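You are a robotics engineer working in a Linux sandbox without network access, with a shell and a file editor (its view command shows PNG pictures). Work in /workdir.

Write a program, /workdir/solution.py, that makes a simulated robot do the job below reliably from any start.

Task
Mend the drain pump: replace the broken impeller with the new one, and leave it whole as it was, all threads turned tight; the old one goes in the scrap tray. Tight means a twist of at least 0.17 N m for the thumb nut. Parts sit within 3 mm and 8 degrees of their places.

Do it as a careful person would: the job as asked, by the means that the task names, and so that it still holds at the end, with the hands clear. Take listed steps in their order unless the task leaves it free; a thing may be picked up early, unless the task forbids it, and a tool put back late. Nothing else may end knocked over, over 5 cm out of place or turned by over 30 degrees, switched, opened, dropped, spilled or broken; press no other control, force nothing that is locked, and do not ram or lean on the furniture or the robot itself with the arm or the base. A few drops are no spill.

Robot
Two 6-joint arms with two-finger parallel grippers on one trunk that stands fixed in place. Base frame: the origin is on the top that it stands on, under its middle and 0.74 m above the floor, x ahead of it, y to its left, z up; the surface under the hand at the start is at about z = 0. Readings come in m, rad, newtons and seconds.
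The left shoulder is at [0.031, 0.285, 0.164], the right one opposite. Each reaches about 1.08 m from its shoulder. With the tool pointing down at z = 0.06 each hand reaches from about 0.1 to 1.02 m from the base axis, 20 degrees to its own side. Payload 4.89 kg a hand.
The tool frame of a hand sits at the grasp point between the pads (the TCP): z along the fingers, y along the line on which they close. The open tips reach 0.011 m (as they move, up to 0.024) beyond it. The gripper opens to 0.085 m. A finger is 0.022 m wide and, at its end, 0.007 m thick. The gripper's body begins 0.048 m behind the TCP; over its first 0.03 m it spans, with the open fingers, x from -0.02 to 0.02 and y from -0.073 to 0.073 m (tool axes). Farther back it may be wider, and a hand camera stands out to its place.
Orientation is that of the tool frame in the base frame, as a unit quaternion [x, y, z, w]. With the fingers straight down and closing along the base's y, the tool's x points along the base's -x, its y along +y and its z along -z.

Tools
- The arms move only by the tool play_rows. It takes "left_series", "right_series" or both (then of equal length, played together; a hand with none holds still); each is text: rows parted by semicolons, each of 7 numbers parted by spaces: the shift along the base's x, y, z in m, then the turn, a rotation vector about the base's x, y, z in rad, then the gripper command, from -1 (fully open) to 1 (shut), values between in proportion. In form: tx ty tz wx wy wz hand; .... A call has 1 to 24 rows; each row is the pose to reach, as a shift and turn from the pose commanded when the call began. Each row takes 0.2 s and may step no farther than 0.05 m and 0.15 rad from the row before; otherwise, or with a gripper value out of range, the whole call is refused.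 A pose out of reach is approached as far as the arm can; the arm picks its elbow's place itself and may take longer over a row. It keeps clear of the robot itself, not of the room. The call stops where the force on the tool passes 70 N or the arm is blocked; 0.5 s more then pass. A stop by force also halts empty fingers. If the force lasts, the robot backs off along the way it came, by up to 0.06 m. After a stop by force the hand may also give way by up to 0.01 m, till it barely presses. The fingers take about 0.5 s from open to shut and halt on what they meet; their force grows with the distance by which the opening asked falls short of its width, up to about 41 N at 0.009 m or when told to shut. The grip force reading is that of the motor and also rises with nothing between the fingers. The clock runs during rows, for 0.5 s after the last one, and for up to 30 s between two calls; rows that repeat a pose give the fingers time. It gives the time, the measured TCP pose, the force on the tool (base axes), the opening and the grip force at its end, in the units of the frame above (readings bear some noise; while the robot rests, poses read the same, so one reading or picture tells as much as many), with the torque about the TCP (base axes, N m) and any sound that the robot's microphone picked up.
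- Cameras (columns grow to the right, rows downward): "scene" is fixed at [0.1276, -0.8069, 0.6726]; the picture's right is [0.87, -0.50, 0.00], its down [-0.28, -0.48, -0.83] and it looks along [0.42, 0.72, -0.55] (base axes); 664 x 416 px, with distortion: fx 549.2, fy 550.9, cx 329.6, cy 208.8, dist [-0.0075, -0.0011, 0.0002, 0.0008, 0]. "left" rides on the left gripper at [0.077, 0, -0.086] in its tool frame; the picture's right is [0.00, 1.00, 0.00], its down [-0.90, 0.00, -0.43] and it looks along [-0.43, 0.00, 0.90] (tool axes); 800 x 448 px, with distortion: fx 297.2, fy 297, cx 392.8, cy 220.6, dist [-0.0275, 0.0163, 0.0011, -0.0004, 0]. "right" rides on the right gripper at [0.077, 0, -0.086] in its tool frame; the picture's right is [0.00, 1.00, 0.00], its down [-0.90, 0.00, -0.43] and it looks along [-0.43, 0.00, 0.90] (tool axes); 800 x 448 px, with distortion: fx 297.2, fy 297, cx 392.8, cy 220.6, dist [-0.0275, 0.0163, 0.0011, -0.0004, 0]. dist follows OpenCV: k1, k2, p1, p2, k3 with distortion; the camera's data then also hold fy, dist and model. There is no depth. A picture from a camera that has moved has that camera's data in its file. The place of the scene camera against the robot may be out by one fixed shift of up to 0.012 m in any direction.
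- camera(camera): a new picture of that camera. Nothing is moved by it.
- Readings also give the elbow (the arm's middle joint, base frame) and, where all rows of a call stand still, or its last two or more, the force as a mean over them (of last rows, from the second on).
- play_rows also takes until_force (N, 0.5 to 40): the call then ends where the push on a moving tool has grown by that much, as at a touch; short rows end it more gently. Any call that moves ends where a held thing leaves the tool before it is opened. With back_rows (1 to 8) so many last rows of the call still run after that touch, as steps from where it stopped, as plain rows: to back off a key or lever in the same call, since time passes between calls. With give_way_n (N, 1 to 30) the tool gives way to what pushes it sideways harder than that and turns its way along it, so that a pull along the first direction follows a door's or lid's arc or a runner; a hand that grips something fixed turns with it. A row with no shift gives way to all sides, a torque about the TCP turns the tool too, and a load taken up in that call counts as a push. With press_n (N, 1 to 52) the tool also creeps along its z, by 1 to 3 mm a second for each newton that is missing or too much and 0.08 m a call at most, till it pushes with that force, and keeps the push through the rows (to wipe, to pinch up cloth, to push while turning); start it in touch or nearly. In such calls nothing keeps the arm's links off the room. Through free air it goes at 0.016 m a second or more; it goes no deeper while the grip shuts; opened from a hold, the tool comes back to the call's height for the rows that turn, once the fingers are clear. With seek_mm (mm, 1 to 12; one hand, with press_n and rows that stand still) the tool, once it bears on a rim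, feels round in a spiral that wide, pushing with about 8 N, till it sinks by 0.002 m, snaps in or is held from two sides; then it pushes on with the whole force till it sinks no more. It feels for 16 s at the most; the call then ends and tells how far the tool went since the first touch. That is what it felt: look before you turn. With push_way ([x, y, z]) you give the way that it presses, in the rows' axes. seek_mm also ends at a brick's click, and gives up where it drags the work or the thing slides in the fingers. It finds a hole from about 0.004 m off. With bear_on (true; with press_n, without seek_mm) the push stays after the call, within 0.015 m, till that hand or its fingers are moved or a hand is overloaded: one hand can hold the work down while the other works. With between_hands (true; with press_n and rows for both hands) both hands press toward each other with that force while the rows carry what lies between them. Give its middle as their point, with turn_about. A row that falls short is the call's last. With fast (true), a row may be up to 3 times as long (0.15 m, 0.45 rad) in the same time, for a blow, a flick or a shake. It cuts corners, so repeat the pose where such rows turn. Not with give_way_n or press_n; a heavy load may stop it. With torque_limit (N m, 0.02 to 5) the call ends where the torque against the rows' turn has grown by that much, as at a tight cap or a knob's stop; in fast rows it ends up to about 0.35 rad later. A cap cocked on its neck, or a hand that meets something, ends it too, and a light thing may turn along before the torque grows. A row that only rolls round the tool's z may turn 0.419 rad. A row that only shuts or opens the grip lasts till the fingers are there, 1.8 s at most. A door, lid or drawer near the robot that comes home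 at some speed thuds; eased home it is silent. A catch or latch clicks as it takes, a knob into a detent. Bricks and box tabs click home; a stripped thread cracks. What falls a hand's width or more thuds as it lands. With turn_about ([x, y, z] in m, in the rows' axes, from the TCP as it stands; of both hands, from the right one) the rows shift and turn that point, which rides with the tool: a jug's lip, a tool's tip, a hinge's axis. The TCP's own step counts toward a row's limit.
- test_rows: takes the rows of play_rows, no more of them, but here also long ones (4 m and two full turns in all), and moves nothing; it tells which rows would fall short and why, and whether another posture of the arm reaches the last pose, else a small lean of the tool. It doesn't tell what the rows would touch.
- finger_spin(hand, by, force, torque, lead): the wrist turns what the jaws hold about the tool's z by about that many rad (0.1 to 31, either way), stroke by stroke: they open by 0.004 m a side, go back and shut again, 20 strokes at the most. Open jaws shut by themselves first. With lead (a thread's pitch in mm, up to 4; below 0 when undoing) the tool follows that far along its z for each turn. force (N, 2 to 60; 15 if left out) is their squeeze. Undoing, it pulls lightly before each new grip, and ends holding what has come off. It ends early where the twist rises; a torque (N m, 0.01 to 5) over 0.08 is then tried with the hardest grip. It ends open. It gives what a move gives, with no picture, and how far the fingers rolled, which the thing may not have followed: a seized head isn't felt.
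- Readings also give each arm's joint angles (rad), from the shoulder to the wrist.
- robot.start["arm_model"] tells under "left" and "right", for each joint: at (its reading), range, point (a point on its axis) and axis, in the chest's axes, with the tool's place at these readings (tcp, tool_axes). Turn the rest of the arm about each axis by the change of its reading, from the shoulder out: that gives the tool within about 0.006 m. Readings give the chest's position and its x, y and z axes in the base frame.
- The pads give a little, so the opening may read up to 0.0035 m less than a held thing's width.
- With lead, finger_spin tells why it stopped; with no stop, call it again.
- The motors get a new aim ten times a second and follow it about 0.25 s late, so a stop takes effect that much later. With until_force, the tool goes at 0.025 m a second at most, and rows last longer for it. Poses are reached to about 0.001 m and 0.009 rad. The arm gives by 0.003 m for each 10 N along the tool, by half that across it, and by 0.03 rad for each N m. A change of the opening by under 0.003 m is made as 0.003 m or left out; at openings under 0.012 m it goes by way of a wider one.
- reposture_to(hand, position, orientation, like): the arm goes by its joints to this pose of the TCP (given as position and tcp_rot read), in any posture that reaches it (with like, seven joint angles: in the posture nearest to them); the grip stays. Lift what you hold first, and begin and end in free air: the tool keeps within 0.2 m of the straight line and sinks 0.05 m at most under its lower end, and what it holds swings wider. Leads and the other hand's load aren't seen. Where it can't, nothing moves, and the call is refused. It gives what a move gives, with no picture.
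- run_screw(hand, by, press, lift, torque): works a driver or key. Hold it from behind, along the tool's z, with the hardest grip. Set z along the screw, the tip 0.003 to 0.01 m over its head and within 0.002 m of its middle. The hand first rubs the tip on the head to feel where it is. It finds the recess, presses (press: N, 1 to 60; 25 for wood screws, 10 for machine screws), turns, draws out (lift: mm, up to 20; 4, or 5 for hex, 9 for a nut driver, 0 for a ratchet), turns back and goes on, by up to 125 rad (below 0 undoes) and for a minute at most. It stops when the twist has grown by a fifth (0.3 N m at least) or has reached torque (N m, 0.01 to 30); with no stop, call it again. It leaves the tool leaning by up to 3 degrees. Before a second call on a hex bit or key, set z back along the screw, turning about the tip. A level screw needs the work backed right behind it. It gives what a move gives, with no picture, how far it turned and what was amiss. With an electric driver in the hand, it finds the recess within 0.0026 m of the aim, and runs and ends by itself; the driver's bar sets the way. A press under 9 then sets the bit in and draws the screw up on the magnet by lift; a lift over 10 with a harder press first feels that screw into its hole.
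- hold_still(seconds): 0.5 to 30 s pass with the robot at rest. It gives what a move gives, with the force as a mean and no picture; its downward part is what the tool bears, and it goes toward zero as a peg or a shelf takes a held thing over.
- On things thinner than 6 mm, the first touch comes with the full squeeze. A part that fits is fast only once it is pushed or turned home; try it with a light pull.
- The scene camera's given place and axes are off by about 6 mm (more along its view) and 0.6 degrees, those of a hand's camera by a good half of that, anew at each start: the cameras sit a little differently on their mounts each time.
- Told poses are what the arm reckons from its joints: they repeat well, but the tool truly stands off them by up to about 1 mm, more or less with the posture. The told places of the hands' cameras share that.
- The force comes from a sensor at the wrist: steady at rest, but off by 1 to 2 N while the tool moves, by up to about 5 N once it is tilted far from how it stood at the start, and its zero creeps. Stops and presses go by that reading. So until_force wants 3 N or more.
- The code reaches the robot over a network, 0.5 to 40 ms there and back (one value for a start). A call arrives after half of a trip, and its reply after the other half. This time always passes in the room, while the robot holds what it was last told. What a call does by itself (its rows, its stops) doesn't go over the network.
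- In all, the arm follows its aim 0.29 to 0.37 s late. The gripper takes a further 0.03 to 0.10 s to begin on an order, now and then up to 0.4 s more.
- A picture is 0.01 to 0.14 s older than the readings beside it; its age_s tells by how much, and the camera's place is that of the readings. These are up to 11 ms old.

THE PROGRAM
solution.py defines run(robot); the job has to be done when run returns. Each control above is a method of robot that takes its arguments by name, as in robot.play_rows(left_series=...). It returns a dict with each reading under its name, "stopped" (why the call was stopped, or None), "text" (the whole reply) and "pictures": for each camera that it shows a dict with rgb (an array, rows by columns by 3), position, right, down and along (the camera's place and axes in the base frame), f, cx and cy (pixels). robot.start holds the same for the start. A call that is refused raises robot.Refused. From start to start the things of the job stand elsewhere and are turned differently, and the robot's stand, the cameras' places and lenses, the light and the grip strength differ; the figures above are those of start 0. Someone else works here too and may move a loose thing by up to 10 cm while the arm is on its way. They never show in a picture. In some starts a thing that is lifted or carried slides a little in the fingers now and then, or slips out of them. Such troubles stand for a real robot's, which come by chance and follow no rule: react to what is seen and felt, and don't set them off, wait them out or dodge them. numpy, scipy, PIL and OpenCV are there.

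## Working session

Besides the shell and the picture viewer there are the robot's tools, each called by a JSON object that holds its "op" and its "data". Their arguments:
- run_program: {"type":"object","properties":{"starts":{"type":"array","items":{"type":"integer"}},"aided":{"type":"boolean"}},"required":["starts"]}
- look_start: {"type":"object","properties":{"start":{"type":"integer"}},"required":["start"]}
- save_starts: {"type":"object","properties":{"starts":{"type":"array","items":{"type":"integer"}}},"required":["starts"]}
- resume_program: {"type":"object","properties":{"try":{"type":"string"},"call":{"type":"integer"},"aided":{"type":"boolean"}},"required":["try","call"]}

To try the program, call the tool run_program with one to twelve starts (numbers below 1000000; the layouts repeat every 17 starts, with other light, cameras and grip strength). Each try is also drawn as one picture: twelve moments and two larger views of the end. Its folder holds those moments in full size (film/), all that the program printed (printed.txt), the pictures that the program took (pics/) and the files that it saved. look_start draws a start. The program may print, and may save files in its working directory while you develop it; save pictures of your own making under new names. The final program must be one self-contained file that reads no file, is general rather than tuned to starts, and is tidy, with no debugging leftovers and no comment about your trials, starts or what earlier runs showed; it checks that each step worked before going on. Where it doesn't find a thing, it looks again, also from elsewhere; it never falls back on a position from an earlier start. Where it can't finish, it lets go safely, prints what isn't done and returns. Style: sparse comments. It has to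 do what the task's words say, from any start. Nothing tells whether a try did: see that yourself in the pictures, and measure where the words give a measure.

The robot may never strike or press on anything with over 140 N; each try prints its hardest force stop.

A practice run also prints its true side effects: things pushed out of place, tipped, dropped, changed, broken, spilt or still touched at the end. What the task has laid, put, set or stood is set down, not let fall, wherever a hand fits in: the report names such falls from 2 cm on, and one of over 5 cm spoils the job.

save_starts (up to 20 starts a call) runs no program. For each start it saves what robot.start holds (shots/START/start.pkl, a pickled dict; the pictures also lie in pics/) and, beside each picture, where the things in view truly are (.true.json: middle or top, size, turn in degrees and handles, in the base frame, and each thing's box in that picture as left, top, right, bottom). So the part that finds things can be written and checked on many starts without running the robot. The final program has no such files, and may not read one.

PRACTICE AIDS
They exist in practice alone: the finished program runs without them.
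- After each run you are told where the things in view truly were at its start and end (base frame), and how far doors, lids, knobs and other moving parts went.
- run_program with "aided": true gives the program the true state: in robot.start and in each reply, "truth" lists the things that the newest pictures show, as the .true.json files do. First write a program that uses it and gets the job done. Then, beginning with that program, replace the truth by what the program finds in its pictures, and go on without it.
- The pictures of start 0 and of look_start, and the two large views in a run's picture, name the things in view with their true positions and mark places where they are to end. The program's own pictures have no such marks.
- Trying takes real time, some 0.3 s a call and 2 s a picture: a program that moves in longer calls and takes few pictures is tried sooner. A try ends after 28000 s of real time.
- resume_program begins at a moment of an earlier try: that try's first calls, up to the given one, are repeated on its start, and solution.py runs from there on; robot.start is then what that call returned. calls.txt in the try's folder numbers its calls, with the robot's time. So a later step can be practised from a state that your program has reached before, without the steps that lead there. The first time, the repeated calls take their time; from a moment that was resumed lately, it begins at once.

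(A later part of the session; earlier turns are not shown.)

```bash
            self.follow_slide(self.look())
            if (self.hand.tool @ part.in_hand)(part.cloud)[:, 2].min() > target.p[2] + 4 * MM:
                return False
        self.let_go()
        part.pose = upright(*part.pose.p[:2], target.p[2], part.pose.yaw)
        return True

    def park(self, part):
        shunned, place = [], self.free_place(part)
        for _ in range(6):
            self.travel(self.carry_aim(place))
            view = self.look()
            self.note_moves(view)
            self.follow_slide(view)
            before, place = place, self.free_place(part, shunned)
            if np.linalg.norm(place.p - before.p) < 5 * MM:
                if self.set_down(part, place):
                    return
                shunned.append(place(part.cloud))
                place = self.free_place(part, shunned)
        raise Stuck(f"there is no free place for the {part.name}")

    def scrap(self, part):
        for _ in range(6):
            if self.tray.pose is None:
                self.search(self.tray)
            places = [upright(*self.tray.pose.raised(TRAY_FLOOR).p, k * PI / 6) for k in range(12)]
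            aim = self.roomiest(part, [self.carry_aim(place) for place in places])
            self.travel(aim)
            view = self.look()
            self.follow_slide(view)
            if not self.spot(view, self.tray, self.tray.pose.p, (0.12, 0.12)):
                self.tray.pose = None
            elif np.linalg.norm(self.tray.pose.p[:2] - aim[:2]) < 0.012:
                yaw = (tool_pose(aim) @ part.in_hand).yaw
                if self.set_down(part, upright(*self.tray.pose.raised(TRAY_FLOOR).p, yaw)):
                    self.travel(self.hand.aim)
                    view = self.look()
                    if self.spot(view, self.tray, self.tray.pose.p, (0.12, 0.12)) and self.in_tray(part.pose.p):
                        return
                    raise Again("the broken impeller is not in the tray")
        raise Stuck("the broken impeller could not be laid in the tray")

    def seat_pose(self, part):
        """Where the held part belongs, turned so that the wrist reaches it."""
        seat = self.pump @ part.seat
        if part is self.plate:
            seat.p[:2] += 0.4 * (self.housing.pose.p - seat.p)[:2]
        if part in self.nuts:
            seat = seat.raised(THREAD)
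        period = part.period or PI / 6
        poses = [Pose(seat.p, turn_z(turn) @ seat.R) for turn in np.arange(0, 2 * PI - 0.01, period)]
        return min(poses, key=lambda pose: abs(self.carry_aim(pose)[5] - 0.3))

    def insert(self, part):
        """Lower the held part onto its seat, and keep hold of it."""
        hand = self.hand
        lead_in = part.lead_in - (THREAD if part in self.nuts else 0)
        for _ in range(3):
            self.travel(self.carry_aim(self.seat_pose(part)))
            view = self.look()
            self.follow_slide(view)
            if not self.measure_pump([view]):
                self.find_pump()
                continue
            if part.in_hand.tilt < PI - 0.08:
                break
            self.go(self.carry_aim(self.seat_pose(part)) + (lead_in + 0.012) * HIGHER)
            self.follow_slide(self.look())
            aim = self.carry_aim(self.seat_pose(part))
            hand.catch_up()
            self.go(aim + (lead_in + 0.004) * HIGHER)
            for _ in range(3):
                hand.feel(np.r_[hand.aim[:2], aim[2] - 5 * MM, hand.aim[3:]])
                self.check_grip()
                if hand.aim[2] < aim[2] + 2.5 * MM:
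                    return
                hand.press(10, seek_mm=3)
                hand.press(1)
                self.check_grip()
            hand.feel(hand.aim + (lead_in + 0.004) * HIGHER, 12, 3 * MM)
        self.park(part)
        raise Again(f"the {part.name} would not go onto its seat")

    def leave_seated(self, part):
        self.let_go()
        seat = self.pump @ part.seat
        part.pose = upright(*seat.raised(THREAD * (part in self.nuts)).p, part.pose.yaw)
        part.seated = True
        self.travel(self.hand.aim)
        if not self.sighted(part):
            part.pose, part.seated = None, False
            raise Again(f"the {part.name} does not sit on the pump")

    def fit_part(self, part):
        self.insert(part)
        self.leave_seated(part)

    def fit_impeller(self, part):
        hand = self.hand
        self.insert(part)
        for force in (30, 42, 52):
            hand.press(force, rows=12)
            hand.press(1)
            start = hand.aim.copy()
            if not hand.feel(start + 6 * MM * HIGHER, 3.5, 1 * MM):
                self.leave_seated(part)
                return
            hand.feel(start - 2 * MM * HIGHER)
        raise Stuck("the new impeller does not snap onto the shaft")

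    # ------------------------------------------------------------ the broken impeller

    def helper_aims(self):
        """The left hand's way in from the side, to where its fingertips bear on the motor's rim."""
        lean = np.array([0, -0.85, self.pump.yaw - PI / 2])
        axes = tool_pose(np.r_[0, 0, 0, lean]).R
        touch = self.pump((0, 0.022, 0.07)) - axes @ (0.011, 0, 0.019)
        return [plumb(self.pump((0, 0.34, 0.26)), lean[2]), np.r_[self.pump((0, 0.17, 0.19)), lean],
                np.r_[touch - 0.08 * axes[:, 2] + 0.015 * UP, lean], np.r_[touch + 0.015 * UP, lean], np.r_[touch, lean]]

    def clear_helpers_way(self):
        for _ in range(3):
            self.travel(plumb(self.pump((-0.02, 0.06, 0)), 0))
            view = self.look()
            if not self.measure_pump([view]):
                self.find_pump()
                continue
            self.note_moves(view)
            tool = tool_pose(self.helper_aims()[-1])
            in_the_way = [p for p in self.standing(self.tray) if not p.seated
                          and distances_from_hand(tool, 0.06, p.pose(p.cloud)).min() < 4 * MM]
            if not in_the_way:
                return
            self.bring(in_the_way[0], self.park)
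        raise Stuck("there is no room to hold the motor down")

    def pull_impeller(self):
        part, hand, helper = self.old, self.hand, self.helper
        self.clear_helpers_way()
        self.travel(plumb(self.pump((0, -0.06, 0)), self.pump.yaw + PI / 2))
        *way, touch = self.helper_aims()
        rest = helper.aim.copy()
        try:
            if not all(helper.move(aim, 0.06, step) for aim, step in zip(way, (0.04, 0.04, 0.04, 0.01))):
                raise Again("the left hand did not reach the motor")
            if helper.feel(touch - 0.01 * HIGHER, step=3 * MM) or abs(helper.aim[2] - touch[2]) > 6 * MM:
                raise Again("the left hand missed the motor's rim")
            helper.press(45, rows=8, push_way=[0, 0, -1], bear_on=True)
            self.grasp(part)
            self.hold(part)
            hand.move(hand.aim + 0.034 * HIGHER, step=1.5 * MM)
            if abs(hand.gap - part.width) > 2.5 * MM:
                self.held = None
                raise Again("the fingers slid off the broken impeller")
            part.seated = False
        finally:
            helper.press(1, push_way=[0, 0, -1])
            for aim in (*way[::-1], rest):
                helper.move(aim) or helper.move(aim)

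    # ------------------------------------------------------------ the thumb nuts

    def screw(self, nut, angle):
        """Turn the gripped nut, stroke by stroke; above zero drives it down."""
        hand, way = self.hand, -np.sign(angle)
        left = abs(angle)
        while left > 1e-3:
            room = STROKE - way * (hand.aim[5] - hand.middle_yaw)
            if room < min(left, 0.5):
                hand.regrip(hand.middle_yaw - way * STROKE, nut.opening)
                room = 2 * STROKE
            turn = min(left, room)
            rise = way * turn / (2 * PI) * PITCH
            if abs(hand.gap - nut.width) > 2.5 * MM or not hand.play(hand.rolling(way * turn, rise, 0.0)):
                hand.set_opening(nut.opening)
                raise Again(f"the {nut.name} could not be turned")
            nut.pose, left = nut.pose.raised(rise), left - turn

    def nut_height(self, nut):
        return nut.pose.p[2] - (self.pump @ nut.seat).p[2]

    def unscrew(self, nut):
        self.grasp(nut)
        self.screw(nut, -2 * PI * (max(THREAD - self.nut_height(nut), 0) / PITCH + 0.6))
        for _ in range(4):
            nut.pose = (self.pump @ nut.seat).raised(THREAD)
            self.hand.regrip(0.0, nut.opening)
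            nut.in_hand, self.held = self.hand.tool.inverse() @ nut.pose, nut
            start = self.hand.aim.copy()
            if self.lift(nut):
                return
            self.held = None
            self.hand.set_opening(nut.opening)
            self.hand.move(start - 1.5 * MM * HIGHER)
            self.hand.set_opening(0)
            self.screw(nut, -2 * PI * 1.6)
        self.hand.set_opening(nut.opening)
        raise Stuck(f"the {nut.name} does not come off")

    def run_down(self, nut):
        """Screw the nut on until it is just short of the plate; alone it would cock the plate."""
        hand = self.hand
        for _ in range(4):
            nut.pose = (self.pump @ nut.seat).raised(THREAD)
            self.grasp(nut)
            hand.regrip(hand.middle_yaw + STROKE, nut.opening)
            hand.move(hand.aim - 0.5 * MM * HIGHER)
            self.screw(nut, 2 * STROKE)
            start = hand.aim.copy()
            caught = not hand.feel(start + 4 * MM * HIGHER, 3.5, 1 * MM)
            if caught:
                hand.set_opening(nut.opening)
                hand.move(start)
                hand.set_opening(0)
                self.screw(nut, 2 * PI * (self.nut_height(nut) - 0.3 * MM) / PITCH)
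                hand.set_opening(nut.opening)
                return
            hand.feel(start)
            hand.set_opening(nut.opening)
        raise Stuck(f"the {nut.name} does not take the thread")

    def tighten(self, nut, torque):
        """Turn in small steps until the twist is reached. Gives the angle that this took."""
        hand = self.hand
        nut.pose = self.pump @ nut.seat
        self.grasp(nut)
        hand.regrip(hand.middle_yaw + STROKE, nut.opening)
        zero, step, turned = hand.read("moment")[2], 0.1, 0.0
        while turned < 16:
            self.screw(nut, step)
            turned += step
            twist = hand.read("moment")[2] - zero
            if twist >= torque:
                hand.set_opening(nut.opening)
                return turned
            step = np.clip((torque - twist) / 0.4, 0.06, 0.4)
        hand.set_opening(nut.opening)
        raise Stuck(f"the {nut.name} does not get tight")

    def tighten_both(self):
        self.tighten(self.nuts[1], 0.4 * TIGHT)
        for k in range(8):
            if self.tighten(self.nuts[k % 2], TIGHT * (0.7 if k == 0 else 1)) < 0.35 and k > 1:
                return
        raise Stuck("the nuts do not stay tight")

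    # ------------------------------------------------------------ the whole job

    def make_room(self):
        for hand in (self.helper, self.hand):
            hand.move(np.r_[hand.aim[:2], max(hand.aim[2], 0.39), hand.aim[3:]])
        self.helper.move(plumb((0.4, 0.5, 0.35), 0))

    def survey(self):
        self.make_room()
        for part in (self.housing, self.plate, *self.nuts):
            part.seated = True
        self.calibrate()
        self.search(self.tray)
        self.search(self.new)

    def open_pump(self):
        self.bring(self.plate, self.park)
        self.bring(self.housing, self.park)
        self.old.pose, self.old.seated = self.pump @ self.old.seat, True

    def inspect(self):
        for part in (self.housing, self.plate, *self.nuts):
            part.pose = self.pump @ part.seat
        views = []
        for yaw in (PI / 2, 0):
            self.travel(plumb(self.pump.p, self.pump.yaw + yaw))
            views.append(self.look())
        if not self.measure_pump(views) or not all(self.sits(views[-1], p) for p in (self.housing, self.plate, *self.nuts)):
            raise Stuck("the pump does not look whole")

    def steps(self):
        return [("find the pump, the tray and the new impeller", self.survey),
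                ("take off the thumb nuts", lambda: [self.bring(nut, self.park) for nut in self.nuts]),
                ("take off the plate and the housing", self.open_pump),
                ("put the broken impeller in the tray", lambda: self.bring(self.old, self.scrap)),
                ("press on the new impeller", lambda: self.bring(self.new, self.fit_impeller)),
                ("put back the housing", lambda: self.bring(self.housing, self.fit_part)),
                ("put back the plate", lambda: self.bring(self.plate, self.fit_part)),
                ("screw on the thumb nuts", lambda: [(self.bring(nut, self.fit_part), self.run_down(nut))
                                                     for nut in self.nuts]),
                ("tighten the thumb nuts", self.tighten_both),
                ("check the whole pump", self.inspect)]

    def withdraw(self):
        try:
            if self.held:
                self.park(self.held)
        except (Stuck, Again):
            if self.held:
                self.hand.feel(np.r_[self.hand.aim[:2], 0, self.hand.aim[3:]], step=4 * MM)
                self.let_go()
        if self.hand.opening == 0:
            self.hand.set_opening(self.hand.gap + 0.01)
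        self.hand.move(np.r_[self.hand.aim[:2], 0.32, self.hand.aim[3:]])


def run(robot):
    job = Job(robot)
    steps = job.steps()
    try:
        while steps:
            steps[0][1]()
            steps.pop(0)
        print("The pump is mended.")
    except (Stuck, Again, robot.Refused) as trouble:
        print(f"Stopped: {trouble}. Not done: {'; '.join(name for name, _ in steps)}.")
    job.withdraw()
E
sed -i 's/^from scipy.optimize import least_squares$/from scipy.spatial import cKDTree/' src/a_head.py
python - <<'E'
s=open('/workdir/src/e_job.py').read()
s=s.replace("        yaw = self.pump.yaw + wrap((self.hand.tool @ part.in_hand).yaw - self.pump.yaw) // max(part.period, 7) * 0\n","        yaw = self.handy(part, self.pump).yaw\n")
s=s.replace('''        period = part.period or PI / 6
        poses = [Pose(seat.p, turn_z(turn) @ seat.R) for turn in np.arange(0, 2 * PI - 0.01, period)]
        return min(poses, key=lambda pose: abs(self.carry_aim(pose)[5] - 0.3))
''','''        return self.handy(part, seat)
''').replace('''        """Where the held part belongs, turned so that the wrist reaches it."""
''','').replace('''    def let_go(self):''','''    def handy(self, part, target):
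        """Of the poses that look like the target, the one that is handiest for the wrist."""
        turns = np.arange(0, 2 * PI - 0.01, part.period or PI / 6)
        return min((Pose(target.p, turn_z(turn) @ target.R) for turn in turns),
                   key=lambda pose: abs(self.carry_aim(pose)[5] - 0.2))

    def let_go(self):''')
open('/workdir/src/e_job.py','w').write(s)
E
cat > dev/hooks.py <<'E'


# ======== development hooks
import pickle, functools, traceback
def _f(a, k=1000, n=1): return '[' + ' '.join(f'{v * k:.{n}f}' for v in np.ravel(a)) + ']'
def _p(p): return 'None' if p is None else f'{_f(p.p)} yaw {np.degrees(p.yaw):.1f} tilt {np.degrees(p.tilt):.1f}'
_S = dict(n=0, calls=0, t=0, depth=0)
def _log(*a): print(f"[{_S['t']:.0f}s c{_S['calls']}]" + ' ' * _S['depth'], *a, flush=True)
_play = Hand.play
def play(self, steps, **o):
    r = _play(self, steps, **o); _S['calls'] += 1; _S['t'] = self.reply['time_s']
    std = ('time_s', 'left_', 'right_', 'chest', 'text', 'pictures', 'truth', 'stopped')
    extra = {k: v for k, v in self.reply.items() if not k.startswith(std)}
    m = self.measured()
    _log(f"~{self.side[0]} n={len(steps)} {o or ''} to {_f(steps[-1][0][:3])} {_f(steps[-1][0][3:], 57.3)} err {_f((m - steps[-1][0])[:3])} {_f((m - steps[-1][0])[3:], 57.3)} F{_f(self.read('ft_force'), 1)} Mz {self.read('moment')[2]} gap {self.gap * 1000:.1f}", '' if r else 'NOT ' + str(self.reply['stopped'])[:110], extra or '')
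    return r
Hand.play = play
def look(self):
    r = self.robot.camera(camera='right'); pic = r['pictures']['right']; _S['n'] += 1; _S['calls'] += 1
    v = View(pic, self.hand.tool, self.hand.gap, self.mount)
    d = dict(pic={k: x for k, x in pic.items() if k != 'rgb'}, p=self.hand.read('position'), q=self.hand.read('tcp_rot'), gap=self.hand.gap, truth=r.get('truth'), mount=(self.mount.p, self.mount.R),
             pump=self.pump and (self.pump.p, self.pump.R), held=self.held and (self.held.name, self.held.in_hand.p, self.held.in_hand.R), parts={p.name: (p.pose.p, p.pose.R, p.seated) for p in self.parts if p.pose is not None}, mat=self.mat_tint,
             helper=(self.helper.tool.p, self.helper.tool.R, self.helper.gap))
    pickle.dump(d, open(f"v{_S['n']:03d}.pkl", 'wb')); cv2.imwrite(f"v{_S['n']:03d}.png", pic['rgb'][..., ::-1])
    T = [f"{t['name']} {_f(t['centre'], n=0)} {t.get('yaw')}/{t.get('tilt')}" for t in r.get('truth') or [] if 'centre' in t and t['name'] not in ('pump leaflet', 'teal t-shirt')]
    _log(f"LOOK v{_S['n']:03d}", *(['| T:', '; '.join(T)] if T else []))
    return v
Bench.look = look
_support = View.support
def support(self, *a, **k):
    r = _support(self, *a, **k); _S.setdefault('sup', []).append(round(r, 2)); return r
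View.support = support
def _trace(cls, name, quiet=False):
    f = getattr(cls, name)
    def g(self, *a, **k):
        part = next((x for x in a if isinstance(x, Part)), self.held if name == 'follow_slide' else None)
        if not quiet: _log('>', name, part.name if part else '')
        _S['depth'] += 1; _S['sup'] = []
        try: r = f(self, *a, **k)
        finally: _S['depth'] -= 1
        if quiet:
            s = f"= {name} {part.name if part else ''} -> {r if isinstance(r, (bool, np.bool_, float)) else ''} sup {_S['sup']} "
            if name == 'measure_pump': s += _p(self.pump) + ' ' + ' '.join(f"{p.name[:7]}{_f((self.pump.inverse() @ p.pose).p - p.seat.p)}{np.degrees(p.pose.yaw):.1f}" for p in self.standing() if p.seated)
            elif name in ('hold', 'follow_slide'): s += f"in hand {_f(part.in_hand.p)} {_f(Rotation.from_matrix(part.in_hand.R @ DOWN).as_rotvec(), 57.3)}"
            elif part: s += _p(part.pose)
            _log(s)
        return r
    setattr(cls, name, g)
for _n in ('grasp', 'park', 'scrap', 'insert', 'unscrew', 'run_down', 'tighten', 'pull_impeller', 'search', 'calibrate', 'set_down', 'lift', 'fit_impeller', 'inspect', 'find_pump'):
    _trace(Job, _n)
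for _n in ('spot', 'measure_pump', 'sits', 'hold', 'follow_slide'):
    _trace(Job, _n, True)
E
cat > build.sh <<'E'
#!/bin/bash
cd /workdir; cat src/*.py > solution.py
[ "$1" = final ] || cat dev/hooks.py >> solution.py
python -c "import ast;compile(open('solution.py').read(),'s','exec');exec(open('solution.py').read())" && wc -l solution.py
E
chmod +x build.sh; ./build.sh; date
```

```text
1226 solution.py
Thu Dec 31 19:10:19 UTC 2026
```

{"op": "run_program", "data": {"starts": [0,4,11,5], "aided": true}}

```text
start 0: the program ran to its end; ended at 365 s after 200 calls; force stops 0; side effects: none; picture: runs/016_start0/film.png
truly, at the start (base frame, m): pump housing middle [0.376, -0.07, 0.104], turned -90.0 degrees; clamp plate middle [0.394, -0.07, 0.111], turned -90.0 degrees; new impeller middle [0.389, 0.116, 0.022], turned -21.0 degrees; thumb nut middle [0.394, -0.014, 0.117], turned -90.0 degrees; thumb nut middle [0.394, -0.126, 0.117], turned -90.0 degrees; scrap tray top [0.434, -0.29, 0.013], turned -90.0 degrees; pump leaflet middle [0.631, -0.095, 0.133], turned -89.0 degrees; pump motor middle [0.391, -0.07, 0.066], turned -90.0 degrees; pump board middle [0.364, -0.07, 0.009], turned -90.0 degrees; scrap tray middle [0.434, -0.29, 0.022], turned -90.0 degrees
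truly, at the end (base frame, m): pump housing middle [0.287, -0.23, 0.042], turned -90.0 degrees; clamp plate middle [0.305, 0.11, 0.016], turned -90.0 degrees; new impeller middle [0.389, 0.116, 0.022], turned -21.0 degrees; thumb nut middle [0.284, -0.011, 0.017], turned 164.0 degrees; thumb nut middle [0.286, -0.129, 0.017], turned 166.0 degrees; broken impeller middle [0.433, -0.291, 0.026], turned -180.0 degrees; scrap tray top [0.434, -0.29, 0.013], turned -90.0 degrees; pump motor middle [0.392, -0.069, 0.066], turned -90.0 degrees; pump board middle [0.364, -0.07, 0.009], turned -90.0 degrees; pump leaflet middle [0.631, -0.095, 0.133], turned -89.0 degrees
F[0.1 0.3 -0.6] Mz -0.01 gap 26.3  {"right joints allow a turn about the tool's z of": [1.745, -4.189]}
[358s c193]  ~r n=5  to [388.6 116.6 70.4] [0.0 0.0 -21.2] err [-0.2 -0.3 0.1] [0.1 -0.1 -0.1] F[0.5 0.2 0.3] Mz 0.0 gap 26.3  {"right joints allow a turn about the tool's z of": [1.745, -4.189]}
[358s c194]  LOOK v039 | T: pump housing [287 -230 42] -90.0/0; clamp plate [305 110 16] -90.0/0; new impeller [389 116 22] -21.0/0; thumb nut [284 -11 17] 164.0/0; thumb nut [286 -129 17] 166.0/0; pump motor [392 -69 66] -90.0/0; pump board [364 -70 9] -90.0/0; scrap tray [434 -290 22] -90.0/0
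[358s c194]  = spot new impeller -> False sup [0.1, 0.41, 0.14, 0.22] [388.6 116.6 8.7] yaw 68.8 tilt 0.0
[360s c195]  ~r n=5  to [388.6 116.6 208.7] [0.0 0.0 -21.2] err [0.0 -0.1 0.4] [0.1 -0.1 -0.1] F[0.4 0.2 -0.3] Mz -0.01 gap 26.3  {"right joints allow a turn about the tool's z of": [1.745, -4.189]}
[360s c196]  LOOK v040 | T: pump housing [287 -230 42] -90.0/0; clamp plate [305 110 16] -90.0/0; new impeller [389 116 22] -21.0/0; thumb nut [284 -11 17] 164.0/0; thumb nut [286 -129 17] 166.0/0; broken impeller [433 -291 26] -180.0/0; pump motor [392 -69 66] -90.0/0; pump board [364 -70 9] -90.0/0
[360s c196]  = spot new impeller -> True sup [0.83, 0.18, 0.31, 0.29] [388.4 116.6 8.7] yaw 68.7 tilt 0.0
[361s c197]  ~r n=2  to [388.4 116.6 208.7] [0.0 0.0 -21.3] err [0.2 -0.1 0.2] [0.1 -0.1 0.1] F[0.3 0.2 -0.7] Mz -0.01 gap 26.3  {"right joints allow a turn about the tool's z of": [1.745, -4.189]}
[363s c198]  ~r n=5  to [388.4 116.6 70.4] [0.0 0.0 -21.3] err [-0.6 0.2 -0.7] [0.1 -0.1 0.1] F[0.1 0.6 0.3] Mz 0.0 gap 26.3  {"right joints allow a turn about the tool's z of": [1.745, -4.189]}
[363s c199]  LOOK v041 | T: pump housing [287 -230 42] -90.0/0; clamp plate [305 110 16] -90.0/0; new impeller [389 116 22] -21.0/0; thumb nut [284 -11 17] 164.0/0; thumb nut [286 -129 17] 166.0/0; pump motor [392 -69 66] -90.0/0; pump board [364 -70 9] -90.0/0; scrap tray [434 -290 22] -90.0/0
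[363s c199]  = spot new impeller -> False sup [0.09, 0.4, 0.2, 0.13] [388.4 116.6 8.7] yaw 68.7 tilt 0.0
Stopped: the new impeller could not be gripped. Not done: press on the new impeller; put back the housing; put back the plate; screw on the thumb nuts; tighten the thumb nuts; check the whole pump.
[365s c200] ~r n=8  to [388.4 116.6 320.0] [0.0 0.0 -21.3] err [-0.5 -0.0 0.5] [0.1 -0.1 0.1] F[-0.3 0.3 -0.4] Mz -0.02 gap 26.3  {"right joints allow a turn about the tool's z of": [1.745, -4.189]}

start 4: the program ran to its end; ended at 316 s after 173 calls; force stops 0; side effects: none; picture: runs/016_start4/film.png
truly, at the start (base frame, m): pump housing middle [0.376, -0.07, 0.104], turned -90.0 degrees; clamp plate middle [0.394, -0.07, 0.111], turned -90.0 degrees; new impeller middle [0.409, 0.082, 0.022], turned 43.0 degrees; thumb nut middle [0.394, -0.014, 0.117], turned -90.0 degrees; thumb nut middle [0.394, -0.126, 0.117], turned -90.0 degrees; scrap tray top [0.402, -0.206, 0.013], turned -173.0 degrees; pump leaflet middle [0.636, -0.033, 0.133], turned -90.0 degrees; scrap tray middle [0.402, -0.206, 0.022], turned -173.0 degrees; pump motor middle [0.391, -0.07, 0.066], turned -90.0 degrees; pump board middle [0.364, -0.07, 0.009], turned -90.0 degrees
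truly, at the end (base frame, m): pump housing middle [0.288, 0.269, 0.042], turned -90.0 degrees; clamp plate middle [0.306, 0.11, 0.016], turned -91.0 degrees; new impeller middle [0.409, 0.082, 0.022], turned 43.0 degrees; thumb nut middle [0.284, -0.011, 0.017], turned 165.0 degrees; thumb nut middle [0.283, -0.13, 0.017], turned 163.0 degrees; broken impeller middle [0.393, -0.071, 0.086], turned -90.0 degrees; scrap tray top [0.402, -0.206, 0.013], turned -173.0 degrees; pump motor middle [0.39, -0.071, 0.066], turned -90.0 degrees
n=4  to [303.1 268.9 208.1] [-0.3 0.3 1.4] err [0.0 0.2 0.6] [0.0 0.0 0.0] F[-0.7 0.3 -1.0] Mz 0.0 gap 32.0  {"right joints allow a turn about the tool's z of": [1.92, -4.014]}
[308s c166]  ~r n=2  to [302.9 269.4 208.1] [-0.3 0.1 1.4] err [0.3 -0.2 0.4] [-0.0 0.2 0.0] F[-1.0 0.5 -0.8] Mz 0.0 gap 32.0  {"right joints allow a turn about the tool's z of": [1.92, -4.014]}
[308s c167]  LOOK v031 | T: pump housing [286 269 177] -90.0/0; clamp plate [306 110 16] -91.0/0; new impeller [409 82 22] 43.0/0; thumb nut [284 -11 17] 165.0/0; thumb nut [283 -130 17] 163.0/0; broken impeller [393 -71 86] -90.0/0; pump motor [390 -71 66] -90.0/0; pump board [364 -70 9] -90.0/0
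[308s c167]  = follow_slide housing -> False sup [0.63, 0.63, 0.45, 0.46, 0.63, 0.24, 0.25, 0.63, 0.59] in hand [-0.0 -0.8 64.6] [-0.3 -0.1 1.3]
[308s c167]  > set_down housing
[310s c168]   ~r n=4  to [302.9 269.4 97.8] [-0.3 0.1 1.4] err [-0.2 0.5 21.5] [-0.2 -0.4 0.0] F[-0.6 0.6 -1.5] Mz 0.01 gap 32.0 NOT None {'right hand out of reach, approached as far as the arm can': 'row 3 (row 3: the arm would meet the other arm; short by 0.021 m and 0.0 rad)', "right joints allow a turn about the tool's z of": [1.92, -4.014]}
[310s c169]   ~r n=2  to [302.9 269.4 97.8] [-0.3 0.1 1.4] err [-0.1 0.5 21.7] [-0.2 -0.2 0.0] F[-0.6 0.4 -1.6] Mz 0.01 gap 32.0 NOT None {'right hand out of reach, approached as far as the arm can': 'row 1 (row 1: the arm would meet the other arm; short by 0.022 m and 0.0 rad)', "right joints allow a turn about the tool's z of": [1.92, -4.014]}
[311s c170] ~r n=21 {'until_force': 5.0} to [302.8 269.9 35.8] [-0.5 -0.1 1.4] err [0.0 0.0 83.7] [0.0 0.0 0.0] F[-0.6 0.6 -1.3] Mz 0.01 gap 32.0 NOT None {'right hand out of reach, approached as far as the arm can': 'row 1 (row 1: the arm would meet the other arm; short by 0.004 m and 0.0 rad)', "right joints allow a turn about the tool's z of": [1.92, -4.014]}
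[312s c171] ~r n=2  to [302.8 269.9 119.5] [-0.5 -0.1 1.4] err [0.0 0.0 0.0] [0.0 0.0 0.0] F[-0.8 0.5 -1.1] Mz 0.02 gap 47.6  {"right joints allow a turn about the tool's z of": [1.92, -4.014]}
[314s c172] ~r n=3  to [302.8 269.9 149.5] [-0.5 -0.1 1.4] err [-0.3 -0.5 -0.4] [-0.0 -0.1 0.0] F[-1.0 0.4 -0.6] Mz 0.02 gap 47.6  {"right joints allow a turn about the tool's z of": [1.92, -4.014]}
[316s c173] ~r n=6  to [302.8 269.9 320.0] [-0.5 -0.1 1.4] err [-0.4 -0.3 0.4] [-0.0 -0.1 -0.0] F[-0.9 0.0 -0.8] Mz 0.01 gap 47.6  {"right joints allow a turn about the tool's z of": [1.92, -4.014]}

start 11: the program ran to its end; ended at 707 s after 423 calls; force stops 0; side effects: none; picture: runs/016_start11/film.png
truly, at the start (base frame, m): pump housing middle [0.376, -0.17, 0.104], turned -90.0 degrees; clamp plate middle [0.394, -0.17, 0.111], turned -90.0 degrees; new impeller middle [0.373, 0.037, 0.022], turned 28.0 degrees; thumb nut middle [0.394, -0.114, 0.117], turned -90.0 degrees; thumb nut middle [0.394, -0.226, 0.117], turned -90.0 degrees; broken impeller middle [0.394, -0.17, 0.086], turned -90.0 degrees; scrap tray top [0.434, -0.39, 0.013], turned -90.0 degrees; scrap tray middle [0.434, -0.39, 0.022], turned -90.0 degrees; pump leaflet middle [0.632, -0.17, 0.133], turned -90.0 degrees; pump motor middle [0.391, -0.17, 0.066], turned -90.0 degrees; pump board middle [0.364, -0.17, 0.009], turned -90.0 degrees; teal t-shirt middle [0.194, -0.687, 0.032], its own corners (two of the hem, then the upper outer ends) [[0.199, -0.766, 0.001], [0.191, -0.694, 0.001], [0.293, -0.638, 0.001], [0.118, -0.742, 0.001]], the middle of its top edge [0.217, -0.603, 0.005], 21% lying open
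truly, at the end (base frame, m): pump housing middle [0.376, -0.167, 0.104], turned -89.0 degrees; clamp plate middle [0.394, -0.168, 0.111], turned -90.0 degrees; new impeller middle [0.395, -0.169, 0.086], turned 0.0 degrees; thumb nut middle [0.395, -0.113, 0.117], turned 17.0 degrees; thumb nut middle [0.395, -0.225, 0.117], turned 130.0 degrees; broken impeller middle [0.431, -0.388, 0.026], turned 165.0 degrees; scrap tray top [0.435, -0.389, 0.013], turned -90.0 degrees; pump motor middle [0.392, -0.169, 0.066], turned -90.0 degrees; pump board middle [0.365, -0.169, 0.009], turned -90.0 degrees; pump leaflet middle [0.632, -0.17, 0.133], turned -90.0 degrees; scrap tray middle [0.435, -0.389, 0.022], turned -90.0 degrees
]}
[697s c416]  ~r n=1  to [395.4 -223.2 135.3] [0.0 0.0 144.6] err [-0.4 -1.2 -0.1] [0.1 -0.3 0.8] F[-2.7 -2.5 0.1] Mz 0.28 gap 24.0  {"right joints allow a turn about the tool's z of": [5.411, -0.698]}
[698s c417]  ~r n=2  to [395.4 -223.2 135.3] [0.0 0.0 144.6] err [0.5 -0.5 0.6] [0.1 -0.3 0.2] F[-0.7 0.5 -0.8] Mz 0.02 gap 34.0  {"right joints allow a turn about the tool's z of": [5.411, -0.698]}
[698s c417] > inspect 
[699s c418]  ~r n=3  to [395.4 -223.2 207.8] [0.0 0.0 144.6] err [-0.2 -0.2 0.4] [0.1 -0.3 0.2] F[-0.7 0.9 -0.5] Mz 0.0 gap 34.0  {"right joints allow a turn about the tool's z of": [5.411, -0.698]}
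[702s c419]  ~r n=9  to [395.2 -167.2 207.8] [0.0 0.0 90.2] err [0.1 0.4 0.4] [-0.1 0.1 -0.1] F[-0.6 0.6 -0.5] Mz 0.02 gap 34.0  {"right joints allow a turn about the tool's z of": [4.189, -1.745]}
[702s c420]  LOOK v074 | T: pump housing [376 -167 104] -89.0/0; clamp plate [394 -168 111] -90.0/0; new impeller [395 -169 86] 0.0/0; thumb nut [395 -113 117] 17.0/0; thumb nut [395 -225 117] 130.0/0; broken impeller [431 -388 26] 165.0/0; pump motor [392 -169 66] -90.0/0; pump board [365 -169 9] -90.0/0; scrap tray [435 -389 22] -90.0/0
[705s c421]  ~r n=13  to [395.2 -167.2 207.8] [0.0 0.0 0.2] err [0.1 0.2 0.1] [-0.3 -0.2 -0.1] F[-0.7 0.3 -0.4] Mz 0.03 gap 34.0  {"right joints allow a turn about the tool's z of": [2.618, -3.316]}
[705s c422]  LOOK v075 | T: pump housing [376 -167 104] -89.0/0; clamp plate [394 -168 111] -90.0/0; new impeller [395 -169 86] 0.0/0; thumb nut [395 -113 117] 17.0/0; thumb nut [395 -225 117] 130.0/0; broken impeller [431 -388 26] 165.0/0; pump motor [392 -169 66] -90.0/0; pump board [365 -169 9] -90.0/0; scrap tray [435 -389 22] -90.0/0
[705s c422]  = measure_pump  -> True sup [0.76, 0.71] [395.0 -167.4 7.8] yaw 0.2 tilt 0.0 housing[-0.4 1.2 -0.0]0.8 clamp p[-1.1 0.9 -0.0]-0.1 right t[0.0 0.0 -0.0]0.2 left th[0.0 -0.0 -0.0]0.2 new imp[0.0 0.0 -0.0]0.5
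[705s c422]  = sits housing -> True sup [0.72] [394.6 -166.2 69.8] yaw 0.8 tilt 0.0
[705s c422]  = sits clamp plate -> True sup [0.64] [393.9 -166.5 103.8] yaw -0.1 tilt 0.0
[705s c422]  = sits right thumb nut -> True sup [0.75] [395.2 -223.4 107.8] yaw 0.2 tilt 0.0
[705s c422]  = sits left thumb nut -> True sup [0.81] [394.7 -111.4 107.8] yaw 0.2 tilt 0.0
The pump is mended.
[707s c423] ~r n=4  to [395.2 -167.2 320.0] [0.0 0.0 0.2] err [0.0 -0.1 0.6] [-0.3 -0.3 -0.0] F[-0.9 0.9 -0.8] Mz 0.01 gap 34.0  {"right joints allow a turn about the tool's z of": [2.618, -3.316]}

start 5: the program ran to its end; ended at 757 s after 442 calls; force stops 0; side effects: none; picture: runs/016_start5/film.png
truly, at the start (base frame, m): pump housing middle [0.376, -0.07, 0.104], turned -90.0 degrees; clamp plate middle [0.394, -0.07, 0.111], turned -90.0 degrees; new impeller middle [0.346, 0.043, 0.022], turned -144.0 degrees; thumb nut middle [0.394, -0.014, 0.117], turned -90.0 degrees; thumb nut middle [0.394, -0.126, 0.117], turned -90.0 degrees; scrap tray top [0.434, -0.29, 0.013], turned -90.0 degrees; pump leaflet middle [0.634, -0.084, 0.133], turned -90.0 degrees; pump motor middle [0.391, -0.07, 0.066], turned -90.0 degrees; scrap tray middle [0.434, -0.29, 0.022], turned -90.0 degrees; pump board middle [0.364, -0.07, 0.009], turned -90.0 degrees
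truly, at the end (base frame, m): pump housing middle [0.376, -0.071, 0.104], turned -91.0 degrees; clamp plate middle [0.394, -0.071, 0.111], turned -91.0 degrees; new impeller middle [0.395, -0.07, 0.086], turned -91.0 degrees; thumb nut middle [0.395, -0.014, 0.117], turned 80.0 degrees; thumb nut middle [0.394, -0.126, 0.117], turned 54.0 degrees; broken impeller middle [0.433, -0.29, 0.026], turned 179.0 degrees; scrap tray top [0.435, -0.29, 0.013], turned -90.0 degrees; pump motor middle [0.392, -0.07, 0.066], turned -91.0 degrees; pump board middle [0.365, -0.07, 0.009], turned -90.0 degrees; pump leaflet middle [0.634, -0.084, 0.133], turned -90.0 degrees; scrap tray middle [0.435, -0.29, 0.022], turned -90.0 degrees
s allow a turn about the tool's z of": [5.585, -0.349]}
[746s c435]  ~r n=1  to [396.1 -14.7 136.1] [0.0 0.0 180.0] err [0.2 0.6 -0.1] [-0.2 0.2 0.8] F[1.9 2.0 0.9] Mz 0.38 gap 24.4  {"right joints allow a turn about the tool's z of": [5.585, -0.524]}
[747s c436]  ~r n=2  to [396.1 -14.7 136.1] [0.0 0.0 180.0] err [-0.2 -0.1 0.3] [0.2 -0.1 0.3] F[0.0 0.2 0.8] Mz 0.0 gap 34.1  {"right joints allow a turn about the tool's z of": [5.585, -0.524]}
[747s c436] > inspect 
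[748s c437]  ~r n=3  to [396.1 -14.7 208.6] [0.0 0.0 180.0] err [-0.4 -0.2 -0.0] [0.2 -0.1 0.3] F[0.2 0.2 -0.1] Mz -0.03 gap 34.1  {"right joints allow a turn about the tool's z of": [5.585, -0.524]}
[752s c438]  ~r n=13  to [395.7 -70.7 208.6] [0.0 0.0 89.6] err [0.3 0.2 -0.2] [0.1 -0.1 0.4] F[-0.2 0.5 0.7] Mz 0.0 gap 34.1  {"right joints allow a turn about the tool's z of": [4.014, -1.92]}
[752s c439]  LOOK v076 | T: pump housing [376 -71 104] -91.0/0; clamp plate [394 -71 111] -91.0/0; new impeller [395 -70 86] -91.0/0; thumb nut [395 -14 117] 80.0/0; thumb nut [394 -126 117] 54.0/0; pump motor [392 -70 66] -91.0/0; pump board [365 -70 9] -90.0/0; scrap tray [435 -290 22] -90.0/0
[755s c440]  ~r n=13  to [395.7 -70.7 208.6] [0.0 0.0 -0.4] err [0.3 0.2 -0.0] [0.0 -0.1 -0.1] F[0.4 -0.1 -0.1] Mz -0.01 gap 34.1  {"right joints allow a turn about the tool's z of": [2.443, -3.491]}
[755s c441]  LOOK v077 | T: pump housing [376 -71 104] -91.0/0; clamp plate [394 -71 111] -91.0/0; new impeller [395 -70 86] -91.0/0; thumb nut [395 -14 117] 80.0/0; thumb nut [394 -126 117] 54.0/0; broken impeller [433 -290 26] 179.0/0; pump motor [392 -70 66] -91.0/0; pump board [365 -70 9] -90.0/0; scrap tray [435 -290 22] -90.0/0
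[755s c441]  = measure_pump  -> True sup [0.72, 0.68] [395.1 -70.7 8.6] yaw -0.4 tilt 0.0 housing[-0.6 -1.0 -0.0]-1.2 clamp p[-1.1 -0.6 -0.0]-0.4 right t[0.0 -0.0 -0.0]-0.4 left th[0.0 0.0 -0.0]-0.4 new imp[0.0 0.0 -0.0]89.8
[755s c441]  = sits housing -> True sup [0.71] [394.5 -71.7 70.6] yaw -1.2 tilt 0.0
[755s c441]  = sits clamp plate -> True sup [0.6] [394.1 -71.2 104.6] yaw -0.4 tilt 0.0
[755s c441]  = sits right thumb nut -> True sup [0.77] [394.7 -126.7 108.6] yaw -0.4 tilt 0.0
[755s c441]  = sits left thumb nut -> True sup [0.72] [395.5 -14.7 108.6] yaw -0.4 tilt 0.0
The pump is mended.
[757s c442] ~r n=4  to [395.7 -70.7 320.0] [0.0 0.0 -0.4] err [-0.2 -0.3 0.1] [0.0 -0.1 -0.1] F[0.5 -0.1 0.2] Mz -0.01 gap 34.1  {"right joints allow a turn about the tool's z of": [2.443, -3.491]}
```

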